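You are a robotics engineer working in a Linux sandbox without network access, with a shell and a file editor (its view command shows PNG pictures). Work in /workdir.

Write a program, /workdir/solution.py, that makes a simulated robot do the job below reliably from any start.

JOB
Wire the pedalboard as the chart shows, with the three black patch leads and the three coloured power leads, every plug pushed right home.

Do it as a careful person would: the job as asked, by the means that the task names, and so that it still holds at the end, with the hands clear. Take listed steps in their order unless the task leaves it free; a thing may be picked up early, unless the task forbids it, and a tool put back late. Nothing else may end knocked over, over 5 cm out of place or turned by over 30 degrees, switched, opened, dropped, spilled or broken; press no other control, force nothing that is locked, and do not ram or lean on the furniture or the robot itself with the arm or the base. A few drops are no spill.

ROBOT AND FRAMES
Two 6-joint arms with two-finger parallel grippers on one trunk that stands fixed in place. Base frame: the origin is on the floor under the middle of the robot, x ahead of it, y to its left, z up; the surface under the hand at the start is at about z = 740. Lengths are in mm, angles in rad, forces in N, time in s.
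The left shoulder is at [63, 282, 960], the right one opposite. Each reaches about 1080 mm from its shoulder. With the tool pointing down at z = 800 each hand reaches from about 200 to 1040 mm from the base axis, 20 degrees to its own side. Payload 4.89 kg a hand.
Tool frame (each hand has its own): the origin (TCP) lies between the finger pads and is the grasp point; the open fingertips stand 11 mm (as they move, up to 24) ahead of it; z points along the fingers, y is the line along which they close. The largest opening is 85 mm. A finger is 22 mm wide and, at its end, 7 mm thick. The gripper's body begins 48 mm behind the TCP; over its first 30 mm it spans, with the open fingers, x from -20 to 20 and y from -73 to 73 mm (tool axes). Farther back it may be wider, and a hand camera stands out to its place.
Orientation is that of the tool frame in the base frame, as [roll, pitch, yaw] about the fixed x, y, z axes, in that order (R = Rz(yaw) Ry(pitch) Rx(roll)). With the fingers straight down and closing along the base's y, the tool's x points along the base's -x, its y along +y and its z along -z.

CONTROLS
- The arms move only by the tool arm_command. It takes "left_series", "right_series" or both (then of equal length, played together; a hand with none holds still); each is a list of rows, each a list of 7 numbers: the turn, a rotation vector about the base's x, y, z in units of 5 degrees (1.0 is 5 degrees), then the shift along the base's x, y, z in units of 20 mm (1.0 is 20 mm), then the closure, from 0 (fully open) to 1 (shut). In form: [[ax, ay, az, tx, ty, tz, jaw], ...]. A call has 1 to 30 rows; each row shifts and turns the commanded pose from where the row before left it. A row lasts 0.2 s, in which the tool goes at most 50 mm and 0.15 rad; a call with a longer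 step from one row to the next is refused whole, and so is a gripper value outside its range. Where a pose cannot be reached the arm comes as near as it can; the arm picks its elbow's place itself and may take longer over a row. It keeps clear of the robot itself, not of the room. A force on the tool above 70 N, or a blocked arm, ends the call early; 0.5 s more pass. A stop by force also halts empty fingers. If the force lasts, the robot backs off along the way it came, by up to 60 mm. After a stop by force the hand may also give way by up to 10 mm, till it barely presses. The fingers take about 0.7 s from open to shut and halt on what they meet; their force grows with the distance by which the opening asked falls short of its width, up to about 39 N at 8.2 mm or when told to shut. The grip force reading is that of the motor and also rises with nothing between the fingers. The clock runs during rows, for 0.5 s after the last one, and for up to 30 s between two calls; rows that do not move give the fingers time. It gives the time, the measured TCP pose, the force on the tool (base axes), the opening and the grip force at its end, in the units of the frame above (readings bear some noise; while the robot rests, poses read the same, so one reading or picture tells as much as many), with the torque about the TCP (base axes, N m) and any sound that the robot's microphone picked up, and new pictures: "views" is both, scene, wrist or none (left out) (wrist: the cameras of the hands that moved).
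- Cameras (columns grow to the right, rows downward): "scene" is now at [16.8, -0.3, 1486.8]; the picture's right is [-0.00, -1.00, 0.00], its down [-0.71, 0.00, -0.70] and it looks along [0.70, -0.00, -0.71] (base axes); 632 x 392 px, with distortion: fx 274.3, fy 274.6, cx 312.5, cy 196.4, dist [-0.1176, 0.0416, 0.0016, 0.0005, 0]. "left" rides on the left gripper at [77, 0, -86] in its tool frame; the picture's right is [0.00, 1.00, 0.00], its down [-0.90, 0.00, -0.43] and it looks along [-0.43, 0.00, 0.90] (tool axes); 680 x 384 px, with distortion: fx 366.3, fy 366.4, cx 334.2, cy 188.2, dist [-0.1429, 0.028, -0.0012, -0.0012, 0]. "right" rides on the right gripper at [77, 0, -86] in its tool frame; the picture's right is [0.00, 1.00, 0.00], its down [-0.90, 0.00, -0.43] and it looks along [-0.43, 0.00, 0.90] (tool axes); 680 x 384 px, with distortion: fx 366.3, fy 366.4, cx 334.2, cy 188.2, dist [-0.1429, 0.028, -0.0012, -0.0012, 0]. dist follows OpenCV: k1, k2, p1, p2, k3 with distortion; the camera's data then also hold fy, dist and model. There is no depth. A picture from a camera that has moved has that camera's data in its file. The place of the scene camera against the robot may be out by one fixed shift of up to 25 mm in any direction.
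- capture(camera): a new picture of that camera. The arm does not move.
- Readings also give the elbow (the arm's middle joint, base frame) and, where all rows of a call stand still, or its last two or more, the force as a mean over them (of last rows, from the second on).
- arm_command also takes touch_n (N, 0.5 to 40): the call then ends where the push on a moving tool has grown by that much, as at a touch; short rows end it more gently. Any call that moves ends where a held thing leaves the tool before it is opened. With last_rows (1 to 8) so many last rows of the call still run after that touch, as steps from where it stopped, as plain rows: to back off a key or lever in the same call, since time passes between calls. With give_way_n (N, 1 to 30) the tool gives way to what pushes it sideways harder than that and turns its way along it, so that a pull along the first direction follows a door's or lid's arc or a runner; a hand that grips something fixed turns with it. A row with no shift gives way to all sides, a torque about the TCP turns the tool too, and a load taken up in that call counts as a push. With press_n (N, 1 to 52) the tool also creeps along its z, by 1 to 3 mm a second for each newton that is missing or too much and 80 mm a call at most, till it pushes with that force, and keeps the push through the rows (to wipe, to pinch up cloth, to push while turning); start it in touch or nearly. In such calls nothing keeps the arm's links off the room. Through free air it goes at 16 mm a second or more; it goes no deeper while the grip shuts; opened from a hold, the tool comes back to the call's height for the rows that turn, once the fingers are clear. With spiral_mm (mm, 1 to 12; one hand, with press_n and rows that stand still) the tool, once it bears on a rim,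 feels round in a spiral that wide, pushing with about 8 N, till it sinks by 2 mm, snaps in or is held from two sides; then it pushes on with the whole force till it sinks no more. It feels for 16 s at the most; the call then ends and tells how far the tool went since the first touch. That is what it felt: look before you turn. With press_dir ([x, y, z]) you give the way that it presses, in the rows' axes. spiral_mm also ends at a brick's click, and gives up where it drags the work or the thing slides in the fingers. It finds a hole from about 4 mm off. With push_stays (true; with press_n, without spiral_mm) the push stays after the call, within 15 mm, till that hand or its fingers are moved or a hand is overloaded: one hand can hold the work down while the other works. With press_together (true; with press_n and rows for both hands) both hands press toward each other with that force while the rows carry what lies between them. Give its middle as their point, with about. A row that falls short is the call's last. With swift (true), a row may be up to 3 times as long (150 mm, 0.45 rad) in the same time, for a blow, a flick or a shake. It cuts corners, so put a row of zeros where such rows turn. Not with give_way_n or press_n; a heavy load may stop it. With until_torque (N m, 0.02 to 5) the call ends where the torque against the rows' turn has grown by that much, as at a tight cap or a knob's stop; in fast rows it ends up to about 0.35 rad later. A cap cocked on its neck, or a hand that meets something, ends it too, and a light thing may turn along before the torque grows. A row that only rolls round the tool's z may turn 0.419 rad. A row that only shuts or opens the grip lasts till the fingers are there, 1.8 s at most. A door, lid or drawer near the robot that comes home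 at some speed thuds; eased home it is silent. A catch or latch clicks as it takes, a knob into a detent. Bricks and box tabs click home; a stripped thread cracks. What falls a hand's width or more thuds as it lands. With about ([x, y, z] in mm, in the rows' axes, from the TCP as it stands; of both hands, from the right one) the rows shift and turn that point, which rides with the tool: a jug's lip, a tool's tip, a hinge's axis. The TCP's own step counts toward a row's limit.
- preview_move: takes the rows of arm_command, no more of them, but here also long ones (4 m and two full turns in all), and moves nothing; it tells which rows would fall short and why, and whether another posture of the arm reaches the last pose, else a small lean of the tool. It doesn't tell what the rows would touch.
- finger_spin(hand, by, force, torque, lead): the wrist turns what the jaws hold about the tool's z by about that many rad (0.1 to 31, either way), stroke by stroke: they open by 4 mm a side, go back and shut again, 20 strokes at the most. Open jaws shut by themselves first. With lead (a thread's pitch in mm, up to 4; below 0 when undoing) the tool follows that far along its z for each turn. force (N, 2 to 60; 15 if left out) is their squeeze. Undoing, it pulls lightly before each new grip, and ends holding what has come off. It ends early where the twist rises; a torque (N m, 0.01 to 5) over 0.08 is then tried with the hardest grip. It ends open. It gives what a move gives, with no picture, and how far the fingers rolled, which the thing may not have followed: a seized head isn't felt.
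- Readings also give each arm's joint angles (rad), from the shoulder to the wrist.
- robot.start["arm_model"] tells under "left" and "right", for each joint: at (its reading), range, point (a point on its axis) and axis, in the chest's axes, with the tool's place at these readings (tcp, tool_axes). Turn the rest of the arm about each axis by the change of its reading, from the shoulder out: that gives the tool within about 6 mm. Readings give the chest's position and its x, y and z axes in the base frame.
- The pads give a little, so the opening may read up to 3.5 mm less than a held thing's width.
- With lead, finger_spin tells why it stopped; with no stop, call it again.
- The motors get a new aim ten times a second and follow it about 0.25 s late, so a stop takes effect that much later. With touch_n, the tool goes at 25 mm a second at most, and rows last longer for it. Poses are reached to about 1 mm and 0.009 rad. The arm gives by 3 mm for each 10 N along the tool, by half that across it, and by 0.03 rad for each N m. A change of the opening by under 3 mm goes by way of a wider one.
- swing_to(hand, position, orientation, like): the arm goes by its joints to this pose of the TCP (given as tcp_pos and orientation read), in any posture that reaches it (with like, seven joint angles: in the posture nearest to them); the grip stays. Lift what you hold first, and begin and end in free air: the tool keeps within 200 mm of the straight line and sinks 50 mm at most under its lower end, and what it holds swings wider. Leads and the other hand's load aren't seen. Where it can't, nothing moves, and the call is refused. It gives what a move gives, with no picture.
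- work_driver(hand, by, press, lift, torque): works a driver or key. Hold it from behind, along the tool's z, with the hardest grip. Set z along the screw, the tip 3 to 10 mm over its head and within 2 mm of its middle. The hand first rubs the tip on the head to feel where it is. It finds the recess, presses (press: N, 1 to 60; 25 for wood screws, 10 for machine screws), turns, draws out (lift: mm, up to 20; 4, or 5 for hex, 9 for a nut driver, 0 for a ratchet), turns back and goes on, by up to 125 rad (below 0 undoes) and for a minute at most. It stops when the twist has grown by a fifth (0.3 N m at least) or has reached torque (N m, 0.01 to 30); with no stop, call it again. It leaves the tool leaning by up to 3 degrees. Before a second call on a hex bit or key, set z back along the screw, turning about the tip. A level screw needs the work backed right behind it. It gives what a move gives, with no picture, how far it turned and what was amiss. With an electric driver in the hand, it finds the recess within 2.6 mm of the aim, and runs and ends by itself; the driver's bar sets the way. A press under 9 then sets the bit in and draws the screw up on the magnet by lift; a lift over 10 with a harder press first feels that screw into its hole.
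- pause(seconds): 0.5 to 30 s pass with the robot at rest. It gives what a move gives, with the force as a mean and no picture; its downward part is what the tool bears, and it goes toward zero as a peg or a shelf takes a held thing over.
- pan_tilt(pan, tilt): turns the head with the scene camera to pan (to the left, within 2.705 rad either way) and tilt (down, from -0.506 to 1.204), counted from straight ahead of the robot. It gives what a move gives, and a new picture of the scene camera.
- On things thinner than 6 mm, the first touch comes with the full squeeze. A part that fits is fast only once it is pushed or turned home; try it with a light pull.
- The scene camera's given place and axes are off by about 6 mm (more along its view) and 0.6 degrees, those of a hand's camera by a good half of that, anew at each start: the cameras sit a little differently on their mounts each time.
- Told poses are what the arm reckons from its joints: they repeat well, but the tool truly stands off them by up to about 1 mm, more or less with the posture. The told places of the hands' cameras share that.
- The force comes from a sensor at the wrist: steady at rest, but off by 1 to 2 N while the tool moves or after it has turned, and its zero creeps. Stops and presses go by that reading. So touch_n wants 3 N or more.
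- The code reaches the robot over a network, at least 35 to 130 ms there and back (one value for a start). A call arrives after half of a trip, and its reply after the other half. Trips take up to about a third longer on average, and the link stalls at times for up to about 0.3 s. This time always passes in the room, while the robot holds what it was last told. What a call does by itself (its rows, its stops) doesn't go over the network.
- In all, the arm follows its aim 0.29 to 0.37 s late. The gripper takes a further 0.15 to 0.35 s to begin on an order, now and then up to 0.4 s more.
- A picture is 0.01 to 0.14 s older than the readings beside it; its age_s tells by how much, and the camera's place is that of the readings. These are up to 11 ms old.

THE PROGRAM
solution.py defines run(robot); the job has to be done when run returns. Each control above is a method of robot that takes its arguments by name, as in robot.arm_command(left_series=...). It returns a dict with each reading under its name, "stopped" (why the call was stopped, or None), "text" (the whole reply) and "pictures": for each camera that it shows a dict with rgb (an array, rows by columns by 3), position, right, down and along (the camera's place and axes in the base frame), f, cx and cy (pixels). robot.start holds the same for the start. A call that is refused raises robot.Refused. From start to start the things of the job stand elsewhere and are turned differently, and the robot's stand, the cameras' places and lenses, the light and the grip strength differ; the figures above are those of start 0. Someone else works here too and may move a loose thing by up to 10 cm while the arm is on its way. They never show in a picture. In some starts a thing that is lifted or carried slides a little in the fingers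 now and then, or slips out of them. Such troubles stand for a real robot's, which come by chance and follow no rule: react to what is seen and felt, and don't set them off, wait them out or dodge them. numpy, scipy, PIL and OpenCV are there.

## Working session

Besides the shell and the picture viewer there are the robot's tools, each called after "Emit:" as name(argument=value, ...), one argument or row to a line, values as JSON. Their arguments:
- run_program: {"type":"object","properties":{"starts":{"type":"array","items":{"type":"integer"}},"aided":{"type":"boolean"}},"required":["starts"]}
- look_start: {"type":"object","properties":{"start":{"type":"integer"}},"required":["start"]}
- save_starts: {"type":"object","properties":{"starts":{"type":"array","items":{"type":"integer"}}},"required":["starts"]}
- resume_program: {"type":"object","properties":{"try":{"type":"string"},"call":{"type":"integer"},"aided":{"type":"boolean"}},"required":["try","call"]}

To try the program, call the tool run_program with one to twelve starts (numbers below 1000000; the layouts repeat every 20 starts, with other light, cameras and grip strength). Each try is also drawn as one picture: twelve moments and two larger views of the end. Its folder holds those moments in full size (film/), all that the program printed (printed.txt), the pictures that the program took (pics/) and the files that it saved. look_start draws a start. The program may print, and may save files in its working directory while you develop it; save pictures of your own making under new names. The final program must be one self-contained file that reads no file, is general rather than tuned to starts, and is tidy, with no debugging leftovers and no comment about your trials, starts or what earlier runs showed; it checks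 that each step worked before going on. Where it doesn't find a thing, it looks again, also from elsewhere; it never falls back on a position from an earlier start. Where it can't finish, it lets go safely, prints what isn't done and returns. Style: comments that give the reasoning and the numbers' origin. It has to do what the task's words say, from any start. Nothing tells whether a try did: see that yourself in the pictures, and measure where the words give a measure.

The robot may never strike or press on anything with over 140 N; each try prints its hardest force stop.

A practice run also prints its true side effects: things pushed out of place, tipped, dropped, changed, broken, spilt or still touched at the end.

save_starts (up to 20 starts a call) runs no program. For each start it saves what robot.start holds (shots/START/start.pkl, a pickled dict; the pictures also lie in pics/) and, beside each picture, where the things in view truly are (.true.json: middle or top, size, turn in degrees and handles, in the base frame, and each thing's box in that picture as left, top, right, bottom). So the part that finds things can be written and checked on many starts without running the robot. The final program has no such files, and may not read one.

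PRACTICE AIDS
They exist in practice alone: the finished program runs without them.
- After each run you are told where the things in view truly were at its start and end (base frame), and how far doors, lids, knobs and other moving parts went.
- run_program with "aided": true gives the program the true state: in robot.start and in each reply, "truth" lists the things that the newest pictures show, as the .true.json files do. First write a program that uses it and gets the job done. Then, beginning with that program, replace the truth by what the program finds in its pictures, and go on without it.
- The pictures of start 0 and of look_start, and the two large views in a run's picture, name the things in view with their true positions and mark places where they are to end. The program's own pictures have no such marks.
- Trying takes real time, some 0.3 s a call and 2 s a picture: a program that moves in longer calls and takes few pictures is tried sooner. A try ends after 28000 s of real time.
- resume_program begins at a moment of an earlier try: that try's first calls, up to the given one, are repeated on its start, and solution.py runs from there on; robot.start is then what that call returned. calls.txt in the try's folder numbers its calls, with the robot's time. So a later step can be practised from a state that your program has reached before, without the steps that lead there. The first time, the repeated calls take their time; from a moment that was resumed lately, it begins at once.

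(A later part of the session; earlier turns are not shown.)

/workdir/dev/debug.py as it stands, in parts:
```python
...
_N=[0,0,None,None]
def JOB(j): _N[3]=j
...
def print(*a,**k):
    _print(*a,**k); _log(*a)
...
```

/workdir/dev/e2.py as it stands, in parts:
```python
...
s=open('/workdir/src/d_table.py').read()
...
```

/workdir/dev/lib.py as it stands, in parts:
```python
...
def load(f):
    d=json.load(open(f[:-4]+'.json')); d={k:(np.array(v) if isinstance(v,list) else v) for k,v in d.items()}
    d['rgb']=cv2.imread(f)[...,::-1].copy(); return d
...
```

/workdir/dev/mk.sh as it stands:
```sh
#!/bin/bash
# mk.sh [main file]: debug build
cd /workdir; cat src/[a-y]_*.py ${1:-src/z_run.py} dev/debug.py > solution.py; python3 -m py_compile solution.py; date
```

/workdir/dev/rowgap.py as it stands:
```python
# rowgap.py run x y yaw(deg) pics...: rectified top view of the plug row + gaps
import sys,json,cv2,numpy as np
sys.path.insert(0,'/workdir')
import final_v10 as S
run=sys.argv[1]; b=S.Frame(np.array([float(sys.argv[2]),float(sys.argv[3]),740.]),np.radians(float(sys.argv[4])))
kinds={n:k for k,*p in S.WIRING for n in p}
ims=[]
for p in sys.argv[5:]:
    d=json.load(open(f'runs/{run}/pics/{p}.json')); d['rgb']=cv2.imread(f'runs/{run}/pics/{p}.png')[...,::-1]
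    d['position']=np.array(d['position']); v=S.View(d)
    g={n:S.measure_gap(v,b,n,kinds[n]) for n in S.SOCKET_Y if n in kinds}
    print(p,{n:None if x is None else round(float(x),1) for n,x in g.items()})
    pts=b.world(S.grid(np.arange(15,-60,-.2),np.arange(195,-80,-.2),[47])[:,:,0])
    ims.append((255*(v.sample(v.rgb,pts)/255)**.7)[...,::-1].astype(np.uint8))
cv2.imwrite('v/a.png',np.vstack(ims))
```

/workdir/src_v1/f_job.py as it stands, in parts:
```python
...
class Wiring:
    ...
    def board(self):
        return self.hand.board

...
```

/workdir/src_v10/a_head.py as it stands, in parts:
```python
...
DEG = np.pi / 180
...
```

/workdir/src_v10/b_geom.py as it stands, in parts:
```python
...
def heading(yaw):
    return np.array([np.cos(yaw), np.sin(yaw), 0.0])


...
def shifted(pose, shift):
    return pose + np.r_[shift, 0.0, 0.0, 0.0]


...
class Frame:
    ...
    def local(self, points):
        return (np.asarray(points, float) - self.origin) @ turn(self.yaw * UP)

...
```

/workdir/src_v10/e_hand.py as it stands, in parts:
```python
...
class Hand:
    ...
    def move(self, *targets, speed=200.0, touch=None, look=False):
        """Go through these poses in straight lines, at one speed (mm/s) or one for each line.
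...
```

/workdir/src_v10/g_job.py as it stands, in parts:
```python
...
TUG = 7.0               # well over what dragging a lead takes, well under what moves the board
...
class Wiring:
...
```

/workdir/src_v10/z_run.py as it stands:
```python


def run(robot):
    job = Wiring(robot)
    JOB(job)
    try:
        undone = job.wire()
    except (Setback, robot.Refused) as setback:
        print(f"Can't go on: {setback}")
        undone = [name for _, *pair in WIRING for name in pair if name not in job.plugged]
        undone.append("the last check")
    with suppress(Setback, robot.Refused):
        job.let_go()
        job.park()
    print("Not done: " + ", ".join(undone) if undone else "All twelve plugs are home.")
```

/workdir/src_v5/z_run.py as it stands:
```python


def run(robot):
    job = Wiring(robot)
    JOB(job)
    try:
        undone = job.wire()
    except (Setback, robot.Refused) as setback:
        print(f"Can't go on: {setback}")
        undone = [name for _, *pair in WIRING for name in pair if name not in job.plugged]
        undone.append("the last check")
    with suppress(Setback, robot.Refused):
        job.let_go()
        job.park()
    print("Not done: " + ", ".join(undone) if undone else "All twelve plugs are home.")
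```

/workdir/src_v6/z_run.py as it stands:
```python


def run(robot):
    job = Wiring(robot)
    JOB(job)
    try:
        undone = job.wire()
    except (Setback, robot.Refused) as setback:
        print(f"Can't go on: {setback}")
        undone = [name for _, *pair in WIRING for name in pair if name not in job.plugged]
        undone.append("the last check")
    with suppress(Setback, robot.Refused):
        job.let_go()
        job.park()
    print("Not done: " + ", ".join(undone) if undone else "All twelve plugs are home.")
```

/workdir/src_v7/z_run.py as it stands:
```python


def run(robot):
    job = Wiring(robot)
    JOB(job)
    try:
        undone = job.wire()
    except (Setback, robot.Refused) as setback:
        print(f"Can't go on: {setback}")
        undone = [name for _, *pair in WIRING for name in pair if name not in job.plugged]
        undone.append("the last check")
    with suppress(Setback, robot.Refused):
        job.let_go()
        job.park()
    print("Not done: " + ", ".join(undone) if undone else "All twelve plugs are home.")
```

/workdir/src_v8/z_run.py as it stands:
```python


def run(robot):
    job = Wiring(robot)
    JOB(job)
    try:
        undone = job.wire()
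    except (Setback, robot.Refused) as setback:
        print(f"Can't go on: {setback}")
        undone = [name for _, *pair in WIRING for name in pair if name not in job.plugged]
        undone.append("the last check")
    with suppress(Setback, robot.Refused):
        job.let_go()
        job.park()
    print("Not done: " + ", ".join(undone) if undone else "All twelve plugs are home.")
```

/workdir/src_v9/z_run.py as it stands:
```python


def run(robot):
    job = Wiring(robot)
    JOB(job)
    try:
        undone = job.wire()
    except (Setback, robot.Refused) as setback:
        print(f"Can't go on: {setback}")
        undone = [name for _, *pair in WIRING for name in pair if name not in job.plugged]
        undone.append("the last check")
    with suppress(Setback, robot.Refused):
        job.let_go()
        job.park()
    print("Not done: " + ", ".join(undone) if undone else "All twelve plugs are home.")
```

View /workdir/v/a.png

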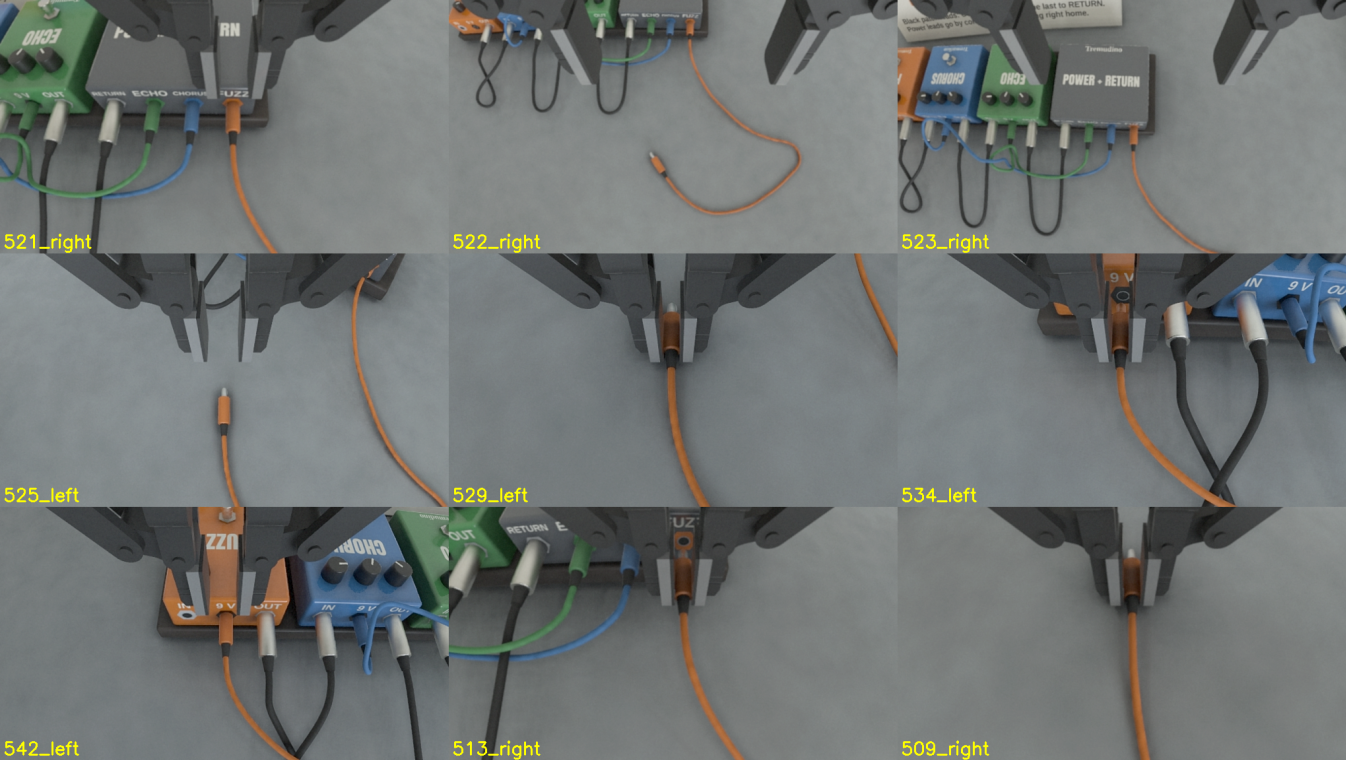

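```bash
cd /workdir && sed -n 404,419p runs/039_start426/calls.txt | tr '\n' ';'; cat > dev/main_x.py <<'E'

def run(robot):
    job = Wiring(robot)
    JOB(job)
    job.hand = h = job.right
    h.opening = 0
    print(robot.start["text"][:600])
    inward = heading(-2.6 * DEG)
    def true():
        r = robot.capture(camera="right")
        print([(t["name"][:5], t["centre"]) for t in r["truth"] if "power plug" in t["name"]])
    h.move(shifted(h.aim, 6 * inward), speed=12, touch=12)
    for k in range(4):
        h.move(shifted(h.aim, 1.6 * inward), speed=12)
        true()
E
dev/mk.sh dev/main_x.py
```

```text
404 1151.1 s arm_command;405 1153.2 s arm_command;406 1157.3 s arm_command;407 1158.7 s arm_command;408 1163.7 s arm_command;409 1166.3 s arm_command;410 1168.9 s arm_command;411 1173.6 s arm_command;412 1174.8 s arm_command;413 1175.8 s arm_command;414 1177.6 s arm_command;415 1179.1 s arm_command;416 1180.1 s arm_command;417 1181.1 s arm_command;418 1182.5 s arm_command;419 1184.1 s arm_command;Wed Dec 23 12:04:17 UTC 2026
```

Emit:
resume_program(
  try="039_start426",
  call=411,
  aided=true,
)

```text
start 426: the program ran to its end; ended at 1180 s after 9 calls; force stops 0; side effects: pb plug hub chorus is still touched; pb lead chorus is still touched; picture: runs/040_start426/film.png
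truly, at the start (base frame, mm): black patch lead middle [653.0, 360.0, 744.0]; patch plug middle [746.0, 378.0, 746.0], turned -89.0 degrees; patch plug middle [746.0, 344.0, 746.0], turned -89.0 degrees; black patch lead middle [734.0, 456.0, 744.0]; patch plug middle [828.0, 451.0, 746.0], turned -104.0 degrees; patch plug middle [820.0, 417.0, 746.0], turned -104.0 degrees; black patch lead middle [685.0, 509.0, 744.0]; patch plug middle [770.0, 549.0, 746.0], turned -75.0 degrees; patch plug middle [779.0, 516.0, 746.0], turned -75.0 degrees; green power lead middle [691.0, -263.0, 742.0]; green power plug middle [759.0, -204.0, 745.0], turned -60.0 degrees; green power plug middle [776.0, -234.0, 745.0], turned -60.0 degrees; blue power lead middle [780.0, -245.0, 746.0]; blue power plug middle [897.0, -266.0, 745.0], turned -108.0 degrees; blue power plug middle [886.0, -298.0, 745.0], turned -108.0 degrees; orange power lead middle [630.0, -392.0, 742.0]
truly, at the end (base frame, mm): black patch lead middle [615.0, 207.0, 773.0]; patch plug middle [701.0, 178.0, 783.0], turned -93.0 degrees; patch plug middle [703.0, 223.0, 783.0], turned -92.0 degrees; black patch lead middle [605.0, 98.0, 775.0]; patch plug middle [698.0, 118.0, 783.0], turned -93.0 degrees; patch plug middle [696.0, 73.0, 783.0], turned -92.0 degrees; black patch lead middle [600.0, -9.0, 776.0]; patch plug middle [694.0, 13.0, 783.0], turned -93.0 degrees; patch plug middle [692.0, -34.0, 783.0], turned -93.0 degrees; green power lead middle [641.0, 12.0, 790.0]; green power plug middle [690.0, 43.0, 783.0], turned -94.0 degrees; blue power lead middle [652.0, 56.0, 790.0]; blue power plug middle [689.0, 148.0, 783.0], turned 89.0 degrees; pedalboard middle [763.0, 75.0, 779.0], turned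 -92.0 degrees; wiring chart middle [976.0, 104.0, 873.0], turned -89.0 degrees
t: 1173.6
left_tcp_pos: [450.1, 329.6, 1199.6]
left_orientation: [-3.138, -0.002, -3.142]
left_wrist_force: [0.9, -0.3, -0.3]
left_torque: [0.05, 0.13, 0.0]
left_width: 17.5
left_grip_force: 0.0
left_joint angles: [-0.115, -0.257, 0.0, 1.644, 1.386, 1.567, -0.115]
left_elbow: [-46.0, 400.9, 1371.0]
right_tcp_pos: [673.5, 148.4, 802.0]
right_orientation: [3.14, 0.009, 3.1]
right_wrist_force: [0.0, -0.8, -0.3]
right_torque: [0.08, 0.04, -0.02]
right_width: 9.9
right_grip_force: 21.4
right_joint angles: [0.588, 1.007, 0.0, 0.939, 1.955, 1.574, 0.628]
right_elbow: [355.0, -215.1, 1187.0]
right joi
[('green', [690.0, 43.0, 783.0]), ('blue ', [686.0, 148.0, 783.0])]
[('green', [690.0, 43.0, 783.0]), ('blue ', [687.0, 148.0, 783.0])]
[('green', [690.0, 43.0, 783.0]), ('blue ', [688.0, 148.0, 783.0])]
[('green', [690.0, 43.0, 783.0]), ('blue ', [689.0, 148.0, 783.0])]
```

Emit:
resume_program(
  try="039_start426",
  call=414,
  aided=true,
)

```text
start 426: the program ran to its end; ended at 1184 s after 9 calls; force stops 0; side effects: pb plug hub chorus is still touched; pb lead chorus is still touched; picture: runs/041_start426/film.png
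truly, at the start (base frame, mm): black patch lead middle [653.0, 360.0, 744.0]; patch plug middle [746.0, 378.0, 746.0], turned -89.0 degrees; patch plug middle [746.0, 344.0, 746.0], turned -89.0 degrees; black patch lead middle [734.0, 456.0, 744.0]; patch plug middle [828.0, 451.0, 746.0], turned -104.0 degrees; patch plug middle [820.0, 417.0, 746.0], turned -104.0 degrees; black patch lead middle [685.0, 509.0, 744.0]; patch plug middle [770.0, 549.0, 746.0], turned -75.0 degrees; patch plug middle [779.0, 516.0, 746.0], turned -75.0 degrees; green power lead middle [691.0, -263.0, 742.0]; green power plug middle [759.0, -204.0, 745.0], turned -60.0 degrees; green power plug middle [776.0, -234.0, 745.0], turned -60.0 degrees; blue power lead middle [780.0, -245.0, 746.0]; blue power plug middle [897.0, -266.0, 745.0], turned -108.0 degrees; blue power plug middle [886.0, -298.0, 745.0], turned -108.0 degrees; orange power lead middle [630.0, -392.0, 742.0]
truly, at the end (base frame, mm): black patch lead middle [615.0, 207.0, 773.0]; patch plug middle [701.0, 178.0, 783.0], turned -93.0 degrees; patch plug middle [703.0, 223.0, 783.0], turned -92.0 degrees; black patch lead middle [605.0, 98.0, 775.0]; patch plug middle [698.0, 118.0, 783.0], turned -93.0 degrees; patch plug middle [696.0, 73.0, 783.0], turned -92.0 degrees; black patch lead middle [600.0, -8.0, 776.0]; patch plug middle [694.0, 13.0, 783.0], turned -93.0 degrees; patch plug middle [692.0, -34.0, 783.0], turned -93.0 degrees; green power lead middle [642.0, 12.0, 790.0]; green power plug middle [690.0, 43.0, 783.0], turned -94.0 degrees; green power plug middle [685.0, -66.0, 783.0], turned -93.0 degrees; blue power lead middle [656.0, 56.0, 791.0]; blue power plug middle [684.0, -96.0, 783.0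], turned -93.0 degrees; blue power plug middle [694.0, 148.0, 783.0], turned 86.0 degrees; pedalboard middle [763.0, 75.0, 779.0], turned -92.0 degrees
t: 1177.6
left_tcp_pos: [450.0, 329.6, 1199.7]
left_orientation: [-3.138, -0.002, -3.142]
left_wrist_force: [1.0, -0.1, -0.2]
left_torque: [0.01, 0.15, 0.0]
left_width: 17.5
left_grip_force: 0.0
left_joint angles: [-0.115, -0.257, 0.0, 1.644, 1.386, 1.567, -0.115]
left_elbow: [-46.0, 400.9, 1371.0]
right_tcp_pos: [683.4, 147.9, 802.2]
right_orientation: [3.14, 0.005, 3.1]
right_wrist_force: [-4.8, -1.1, 0.5]
right_torque: [-0.06, 0.05, -0.06]
right_width: 9.9
right_grip_force: 21.4
right_joint angles: [0.579, 1.028, 0.0, 0.895, 1.929, 1.573, 0.621]
right_elbow: [361.0, -215.1, 1179.0]
right jo
[('green', [690.0, 43.0, 783.0]), ('green', [685.0, -66.0, 783.0]), ('blue ', [684.0, -96.0, 783.0]), ('blue ', [694.0, 148.0, 783.0])]
[('green', [690.0, 43.0, 783.0]), ('green', [685.0, -66.0, 783.0]), ('blue ', [684.0, -96.0, 783.0]), ('blue ', [694.0, 148.0, 783.0])]
[('green', [690.0, 43.0, 783.0]), ('green', [685.0, -66.0, 783.0]), ('blue ', [684.0, -96.0, 783.0]), ('blue ', [694.0, 148.0, 783.0])]
[('green', [690.0, 43.0, 783.0]), ('green', [685.0, -66.0, 783.0]), ('blue ', [684.0, -96.0, 783.0]), ('blue ', [694.0, 148.0, 783.0])]
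```

```bash
cd /workdir && grep '^>' runs/040_start426/log.txt | grep -v cap | cut -c1-200; grep '^>' runs/041_start426/log.txt | grep -v cap | cut -c1-200
```

```text
> 1 t=1175.0 r=7 arm r n=3 {'touch_n': 12.0} p=[679.1, 147.9, 802.1] F=[-0.4, -0.2, -0.2] w=9.9 g=21.3  
> 2 t=1176.0 r=11 arm r n=1  p=[680.4, 148.2, 802.0] F=[-1.5, -0.2, 0.2] w=9.9 g=22.0  
> 4 t=1177.2 r=18 arm r n=1  p=[681.8, 148.1, 802.0] F=[-3.2, -0.7, 0.4] w=9.5 g=22.0  
> 6 t=1178.4 r=25 arm r n=1  p=[682.9, 148.2, 802.0] F=[-3.9, -0.9, 0.8] w=9.5 g=21.9  
> 8 t=1179.5 r=31 arm r n=1  p=[684.1, 148.1, 801.9] F=[-6.0, -1.6, 1.4] w=9.5 g=21.6  
> 1 t=1179.0 r=4 arm r n=3 {'touch_n': 12.0} p=[688.1, 147.8, 802.1] F=[-6.5, 0.1, 1.5] w=9.5 g=21.3  {'heard': 'snap'}
> 2 t=1180.0 r=7 arm r n=1  p=[689.1, 147.9, 802.2] F=[-9.3, -2.7, 1.9] w=9.5 g=22.1  
> 4 t=1181.2 r=58 arm r n=1  p=[689.2, 147.8, 802.3] F=[-14.2, -2.1, 2.4] w=9.5 g=22.0  
> 6 t=1182.4 r=64 arm r n=1  p=[689.3, 147.9, 802.3] F=[-16.9, -2.8, 2.5] w=9.5 g=22.0  
> 8 t=1183.5 r=69 arm r n=1  p=[689.4, 147.9, 802.4] F=[-21.7, -3.6, 3.2] w=9.9 g=21.8  
```

```bash
cd /workdir && cat > dev/pushes.py <<'E'
import glob,re,sys,numpy as np
R={0:[],1:[]}
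for f in sorted(glob.glob('runs/0*_start*/log.txt')):
    if not int(sys.argv[1])<=int(f[5:8])<=int(sys.argv[2]): continue
    L=[l for l in open(f) if l.startswith('>') and 'p=[' in l]
    P=lambda l:[np.array(eval(x)) for x in re.search(r'p=(\[.*?\]) F=(\[.*?\]) w=([-\d.]+)',l).groups()]
    for i,l in enumerate(L):
        if 'snap' in l:
            j=i
            while j+1<len(L) and P(L[j+1])[2]<14: j+=1
            # L[j] relaxes the arm, L[j-1] is the last push
            if j-1<i: continue
            p,F,w=P(L[j-1]); q,G,_=P(L[j-2]); s=P(l)[0]
            R[int(w>11)].append((np.hypot(*F[:2]),np.hypot(*F[:2])-np.hypot(*G[:2]),p[0]-q[0],p[0]-s[0],j-1-i,f[5:-8],L[j-1].split()[1]))
for k in R:
    a=np.array([r[:5] for r in R[k]]); print('patch' if k else 'power',len(a)); 
    for n,c in zip('F dF dx fromsnap steps'.split(),a.T): print(' ',n,np.percentile(c,[0,1,5,25,50,75,95,99,100]).round(1))
    print([tuple(np.round(r[:5],1).tolist())+r[5:] for r in sorted(R[k])[:8]])
E
python3 dev/pushes.py 20 34; cat > dev/main_x.py <<'E'

def run(robot):
    job = Wiring(robot)
    JOB(job)
    job.hand = h = job.right
    h.opening = 0
    print(h.position, h.force, h.heard)
    r = robot.capture(camera="right")
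    print([(t["name"][:5], t["centre"]) for t in r["truth"] if "power plug" in t["name"]])
    inward = heading(-2.6 * DEG)
    for k in range(3):
        h.move(shifted(h.aim, 1.6 * inward), speed=12)
        print(h.position, h.force, h.heard)
E
dev/mk.sh dev/main_x.py
```

```text
power 272
  F [ 6.7  7.9  9.  11.  12.2 13.  14.8 16.1 16.9]
  dF [0.7 1.7 2.4 3.3 4.2 4.9 6.2 7.1 7.6]
  dx [0.  0.  0.  0.1 0.1 0.2 0.4 0.5 0.5]
  fromsnap [0.  0.1 0.1 0.4 1.  1.3 1.7 1.8 1.9]
  steps [1. 1. 1. 1. 2. 2. 2. 3. 3.]
[(6.7, 1.3, 0.4, 0.4, 1.0, '023_start107', '451'), (7.3, 2.0, 0.5, 0.5, 1.0, '031_start263', '373'), (7.7, 1.8, 0.4, 0.4, 1.0, '024_start133', '293'), (8.0, 2.0, 0.4, 0.4, 1.0, '023_start101', '415'), (8.5, 2.7, 0.2, 0.2, 1.0, '020_start86', '498'), (8.6, 2.3, 0.3, 0.3, 1.0, '031_start317', '357'), (8.6, 2.5, 0.5, 0.5, 1.0, '024_start102', '278'), (8.6, 3.4, 0.2, 1.5, 2.0, '024_start110', '264')]
patch 279
  F [11.1 11.8 13.  14.5 15.6 16.8 18.7 19.7 20.2]
  dF [0.1 0.6 1.9 3.2 4.1 4.8 6.  6.7 7.5]
  dx [0.  0.  0.  0.1 0.1 0.2 0.5 1.1 1.7]
  fromsnap [0.  0.  0.1 0.5 0.9 1.4 1.8 2.9 4.2]
  steps [1. 1. 1. 1. 2. 2. 2. 3. 3.]
[(11.1, 1.4, 0.1, 0.1, 1.0, '020_start81', '92'), (11.6, 1.7, 0.3, 0.3, 1.0, '023_start100', '74'), (11.8, 1.0, 0.5, 0.5, 1.0, '024_start121', '143'), (11.8, 1.5, 0.5, 0.5, 1.0, '023_start106', '93'), (11.8, 1.8, 0.4, 0.4, 1.0, '031_start315', '34'), (11.9, 1.7, 0.4, 0.4, 1.0, '024_start121', '100'), (12.0, 2.0, 0.5, 0.5, 1.0, '020_start81', '113'), (12.2, 1.9, 0.2, 0.2, 1.0, '020_start80', '50')]
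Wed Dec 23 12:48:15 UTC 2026
```

Emit:
resume_program(
  try="039_start426",
  call=416,
  aided=true,
)

```text
start 426: the program ran to its end; ended at 1183 s after 4 calls; force stops 0; side effects: pb plug hub chorus is still touched; pb lead chorus is still touched; picture: runs/042_start426/film.png
truly, at the start (base frame, mm): black patch lead middle [653.0, 360.0, 744.0]; patch plug middle [746.0, 378.0, 746.0], turned -89.0 degrees; patch plug middle [746.0, 344.0, 746.0], turned -89.0 degrees; black patch lead middle [734.0, 456.0, 744.0]; patch plug middle [828.0, 451.0, 746.0], turned -104.0 degrees; patch plug middle [820.0, 417.0, 746.0], turned -104.0 degrees; black patch lead middle [685.0, 509.0, 744.0]; patch plug middle [770.0, 549.0, 746.0], turned -75.0 degrees; patch plug middle [779.0, 516.0, 746.0], turned -75.0 degrees; green power lead middle [691.0, -263.0, 742.0]; green power plug middle [759.0, -204.0, 745.0], turned -60.0 degrees; green power plug middle [776.0, -234.0, 745.0], turned -60.0 degrees; blue power lead middle [780.0, -245.0, 746.0]; blue power plug middle [897.0, -266.0, 745.0], turned -108.0 degrees; blue power plug middle [886.0, -298.0, 745.0], turned -108.0 degrees; orange power lead middle [630.0, -392.0, 742.0]
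truly, at the end (base frame, mm): black patch lead middle [615.0, 207.0, 773.0]; patch plug middle [701.0, 178.0, 783.0], turned -93.0 degrees; patch plug middle [703.0, 223.0, 783.0], turned -92.0 degrees; black patch lead middle [605.0, 98.0, 775.0]; patch plug middle [698.0, 118.0, 783.0], turned -93.0 degrees; patch plug middle [696.0, 73.0, 783.0], turned -92.0 degrees; black patch lead middle [600.0, -8.0, 776.0]; patch plug middle [694.0, 13.0, 783.0], turned -93.0 degrees; patch plug middle [692.0, -34.0, 783.0], turned -93.0 degrees; green power lead middle [642.0, 12.0, 790.0]; green power plug middle [690.0, 43.0, 783.0], turned -94.0 degrees; green power plug middle [685.0, -66.0, 783.0], turned -93.0 degrees; blue power lead middle [656.0, 56.0, 791.0]; blue power plug middle [684.0, -96.0, 783.0], turned -93.0 degrees; blue power plug middle [694.0, 148.0, 783.0], turned 86.0 degrees; pedalboard middle [763.0, 75.0, 779.0], turned -92.0 degrees
[689.2 147.7 802.3] [-10.6  -3.1   2. ] 
[('green', [690.0, 43.0, 783.0]), ('green', [685.0, -66.0, 783.0]), ('blue ', [684.0, -96.0, 783.0]), ('blue ', [694.0, 148.0, 783.0])]
[689.3 147.6 802.4] [-14.1  -2.1   2.1] 
[689.4 147.7 802.4] [-17.   -2.9   2.4] 
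[689.5 147.7 802.5] [-21.8  -3.4   3.2]
```

```bash
cd /workdir && cp final_v10.py solution.py; for p in 436 437 447 455 456 457 458 467 474 475 477 478; do python3 -c "
import json;print($p,json.load(open('runs/039_start426/pics/${p}_right.json'))['position'],end='; ')"; done; echo; sed -n 395,422p runs/039_start426/calls.txt | tr '\n' ';' | sed 's/arm_command//g'
```

```text
436 [388.6, 89.8, 1099.3]; 437 [559.0, 82.2, 1099.4]; 447 [585.5, -92.0, 887.3]; 455 [602.9, -93.1, 942.1]; 456 [449.9, -112.4, 1099.5]; 457 [620.1, -120.2, 1099.6]; 458 [486.8, 145.5, 941.9]; 467 [596.5, 151.9, 887.5]; 474 [613.3, 150.5, 941.8]; 475 [481.5, -294.4, 1099.6]; 477 [809.4, -312.2, 1073.8]; 478 [713.3, -377.3, 941.7]; 
395 1133.6 s ;396 1135.0 s ;397 1136.0 s ;398 1137.0 s ;399 1138.0 s ;400 1139.5 s ;401 1141.1 s ;402 1143.3 s ;403 1145.4 s ;404 1151.1 s ;405 1153.2 s ;406 1157.3 s ;407 1158.7 s ;408 1163.7 s ;409 1166.3 s ;410 1168.9 s ;411 1173.6 s ;412 1174.8 s ;413 1175.8 s ;414 1177.6 s ;415 1179.1 s ;416 1180.1 s ;417 1181.1 s ;418 1182.5 s ;419 1184.1 s ;420 1187.8 s ;421 1189.8 s ;422 1191.7 s ;
```

```bash
cd /workdir && python3 dev/rowgap.py 039_start426 705 77.6 -2.6 474_right 534_left 542_left 543_left; python3 -c "
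import cv2,numpy as np,glob
fs='467_right 474_right'.split()
ims=[cv2.imread(f'runs/039_start426/pics/{f}.png')[::-1,::-1] for f in fs]
ims=[(255*(i/255.)**.7).astype(np.uint8) for i in ims]
cv2.imwrite('v/a.png',np.hstack(ims))"
```

```text
474_right {'FUZZ 9V': None, 'FUZZ OUT': -1.4, 'CHORUS IN': -1.4, 'CHORUS 9V': -3.0, 'CHORUS OUT': -1.1, 'ECHO IN': -0.9, 'ECHO 9V': 8.2, 'ECHO OUT': -0.3, 'RETURN': None, 'POWER ECHO': None, 'POWER CHORUS': None, 'POWER FUZZ': None}
534_left {'FUZZ 9V': None, 'FUZZ OUT': 5.7, 'CHORUS IN': 5.8, 'CHORUS 9V': 6.9, 'CHORUS OUT': -1.5, 'ECHO IN': None, 'ECHO 9V': None, 'ECHO OUT': None, 'RETURN': None, 'POWER ECHO': None, 'POWER CHORUS': None, 'POWER FUZZ': None}
542_left {'FUZZ 9V': 6.6, 'FUZZ OUT': 6.0, 'CHORUS IN': 5.9, 'CHORUS 9V': 10.8, 'CHORUS OUT': 6.1, 'ECHO IN': -4.4, 'ECHO 9V': None, 'ECHO OUT': None, 'RETURN': None, 'POWER ECHO': None, 'POWER CHORUS': None, 'POWER FUZZ': None}
543_left {'FUZZ 9V': 6.9, 'FUZZ OUT': 6.5, 'CHORUS IN': 6.4, 'CHORUS 9V': 7.3, 'CHORUS OUT': 6.3, 'ECHO IN': 8.0, 'ECHO 9V': 6.5, 'ECHO OUT': 6.5, 'RETURN': 6.4, 'POWER ECHO': 6.3, 'POWER CHORUS': 6.4, 'POWER FUZZ': None}
```

View /workdir/v/a.png

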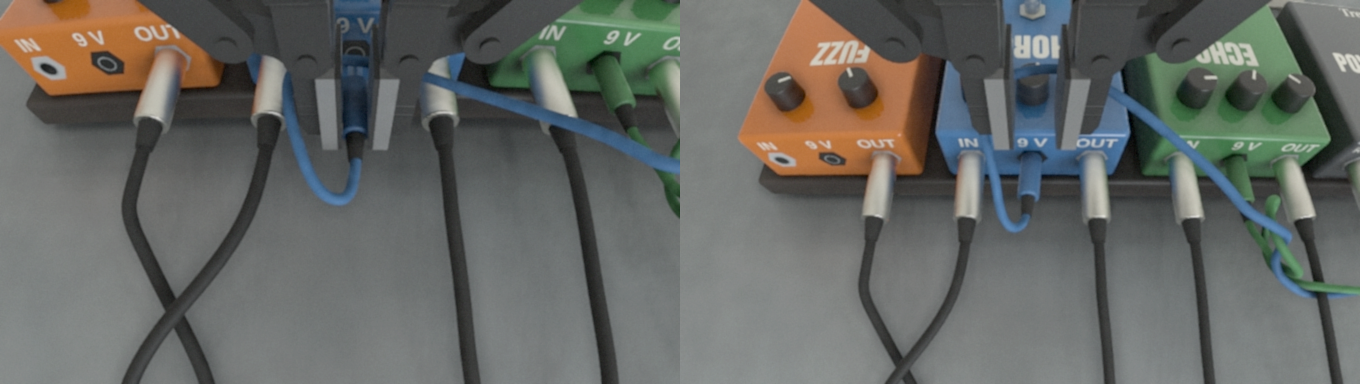

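```bash
cd /workdir && cat runs/0{17,18,19,20,21,22,23,24,31,35,39}_*/printed.txt 2>/dev/null | sed 's/^[A-Z 9]*: //' | cut -c1-110 | sort | uniq -c | sort -rn | head -30; grep -l -i "slipped\|left the\|leaves" runs/*/printed.txt runs/*/log.txt | head; for d in runs/0{24,31,35,39}_*; do echo -n "$(( ${d##*start} % 20 )):$(($(wc -l < $d/printed.txt)-1)) "; done | tr ' ' '\n' | sort -n | tr '\n' ' '
```

```text
     89 All twelve plugs are home.
     72 something keeps the fingers from closing round the plug
     57 the plug isn't where it was seen
     29 the fingers shut on nothing
     15 no loose green plug is in sight
     14 the cable isn't where it was seen
      9 no part of the blue lead is within reach
      8 back
      7 something holds the plug back from its socket
      2 touch no turn
      2 touch 20
      2 touch 100
      2 touch
      2 plain slow
      2 plain
      2 no part of the green lead is within reach
      1 the plug has slipped in the fingers
      1 the plug doesn't go in
      1 stopped in row 12 (right hand): the held thing left the tool; the commanded pose is now the measured one
      1 seen from near, the hand has no room there
      1 no part of the orange lead is within reach
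      1 Not done: POWER CHORUS
      1 Not done: FUZZ OUT
      1 Not done: ECHO OUT
      1 Not done: ECHO 9V, POWER CHORUS, CHORUS 9V, FUZZ 9V
      1 8 {} [-4.3 -4.1 -7.3] [0.5 0.2 0.1] None
      1 8 {} [-0.9  0.4  0. ] [ 0.2  0.2 -0.2] None
      1 30 {} [0.1 0.1 0.3] [-0.1 -0.1  0. ] None
      1 30 {} [-1.7 -1.  -0.4] [-0.1 -0.1  0. ] None
      1 30 {} [-1.7 -0.9 -1.9] [ 0.2 -0.1 -0. ] None
runs/005_start1/printed.txt
runs/014_start37/printed.txt
runs/015_start21/printed.txt
runs/019_start66/printed.txt
runs/023_start101/printed.txt
runs/034_start209/printed.txt
runs/014_start21/log.txt
runs/014_start22/log.txt
runs/014_start35/log.txt
runs/014_start37/log.txt
0:0 0:1 1:3 1:3 2:0 2:0 3:0 3:0 3:0 3:0 4:0 5:0 5:1 6:3 6:5 7:0 7:5 8:0 8:0 9:0 9:0 9:3 10:1 10:1 10:1 11:0 11:0 11:0 12:1 13:0 13:1 13:1 13:1 14:0 14:0 15:0 15:0 15:0 16:5 17:1 17:2 18:0 18:1 19:0 19:0 19:0 
```

```bash
cd /workdir && grep -i -B1 -A1 "slipped\|left the tool" runs/0{19,2?,3?}_*/log.txt | cut -c1-230 | head -30; grep -c "isn't where" runs/0{23,24,31,35,39}_*/printed.txt | grep -v ':0' | sed 's/runs.//;s/.printed.txt//' | tr '\n' ' '
```

```text
runs/019_start66/log.txt-> 219 t=511.7 r=1082 arm r n=5  p=[612.5, -57.9, 823.5] F=[-0.5, -0.2, -2.0] w=4.2 g=20.9  
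runs/019_start66/log.txt:> 220 t=514.6 r=1093 arm r n=14 {'touch_n': 7.0} p=[571.2, -86.1, 822.7] F=[0.4, 2.1, 0.3] w=4.2 g=20.4 stopped in row 12 (right hand): the held thing left the tool; the commanded pose is now th 
runs/019_start66/log.txt:POWER CHORUS: stopped in row 12 (right hand): the held thing left the tool; the commanded pose is now the measured one
runs/019_start66/log.txt-> 221 t=515.9 r=1098 arm r n=1  p=[571.2, -86.0, 822.7] F=[-0.5, 0.6, 0.2] w=15.2 g=0.3  
--
runs/023_start101/log.txt-> 397 t=1225.9 r=2288 arm r n=3  p=[613.9, 191.5, 800.7] F=[0.5, 0.3, 0.0] w=9.7 g=32.7  
runs/023_start101/log.txt:FUZZ 9V: the plug has slipped in the fingers
runs/023_start101/log.txt-> 398 t=1232.5 r=2307 arm r n=29 {'touch_n': 7.0} p=[499.6, 217.1, 824.2] F=[-0.8, -0.4, -0.7] w=9.7 g=33.6  
--
runs/034_start209/log.txt-> 42 t=124.6 r=207 arm l n=3  p=[568.8, -197.4, 801.3] F=[0.2, 0.0, -1.3] w=6.0 g=19.1  
runs/034_start209/log.txt:RETURN: the plug has slipped in the fingers
runs/034_start209/log.txt-> 43 t=126.0 r=209 arm l n=1  p=[568.6, -197.4, 801.3] F=[0.5, -0.5, -0.8] w=14.8 g=0.0  
023_start101:1 023_start103:7 023_start107:2 023_start113:2 035_start407:4 039_start417:1 039_start426:1 
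```

```bash
cd /workdir && cat src/z_run.py > dev/main_drop.py && cat >> dev/main_drop.py <<'E'


class _Dropper:
    """Practice only: lets a carried plug fall now and then."""
    def __init__(s, r):
        s.r, s.start, s.Refused = r, r.start, r.Refused
        s.rng = np.random.default_rng(int(sum(r.start["left_tcp_pos"]) * 10))
        s.last, s.count = r.start, 0
    def __getattr__(s, name):
        return getattr(s.r, name)
    def arm_command(s, **k):
        side = "left" if "left_series" in k else "right"
        key = side + "_series"
        rows = k[key]
        if (k.get("touch_n") == TUG and rows[0][6] == 1 and s.last[side + "_width"] > 7
                and s.count < 4 and s.rng.random() < len(rows) / 420):
            n = int(s.rng.integers(1, len(rows) + 1))
            s.r.arm_command(**{**k, key: rows[:n]})
            s.r.arm_command(**{key: [[0, 0, 0, 0, 0, 0, 0.72]] * 3})
            reply = dict(s.r.arm_command(**{key: [[0, 0, 0, 0, 0, 0, 1]]}))
            s.count += 1
            print("DROP at", _N[3].board.local(reply[side + "_tcp_pos"]).round(), "call", _N[1])
            reply["stopped"] = "the held thing left the tool"
            s.last = reply
            return reply
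        s.last = s.r.arm_command(**k)
        return s.last


_plain = run
def run(robot):
    _plain(_Dropper(robot))
E
dev/mk.sh dev/main_drop.py
```

```text
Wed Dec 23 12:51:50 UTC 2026
```

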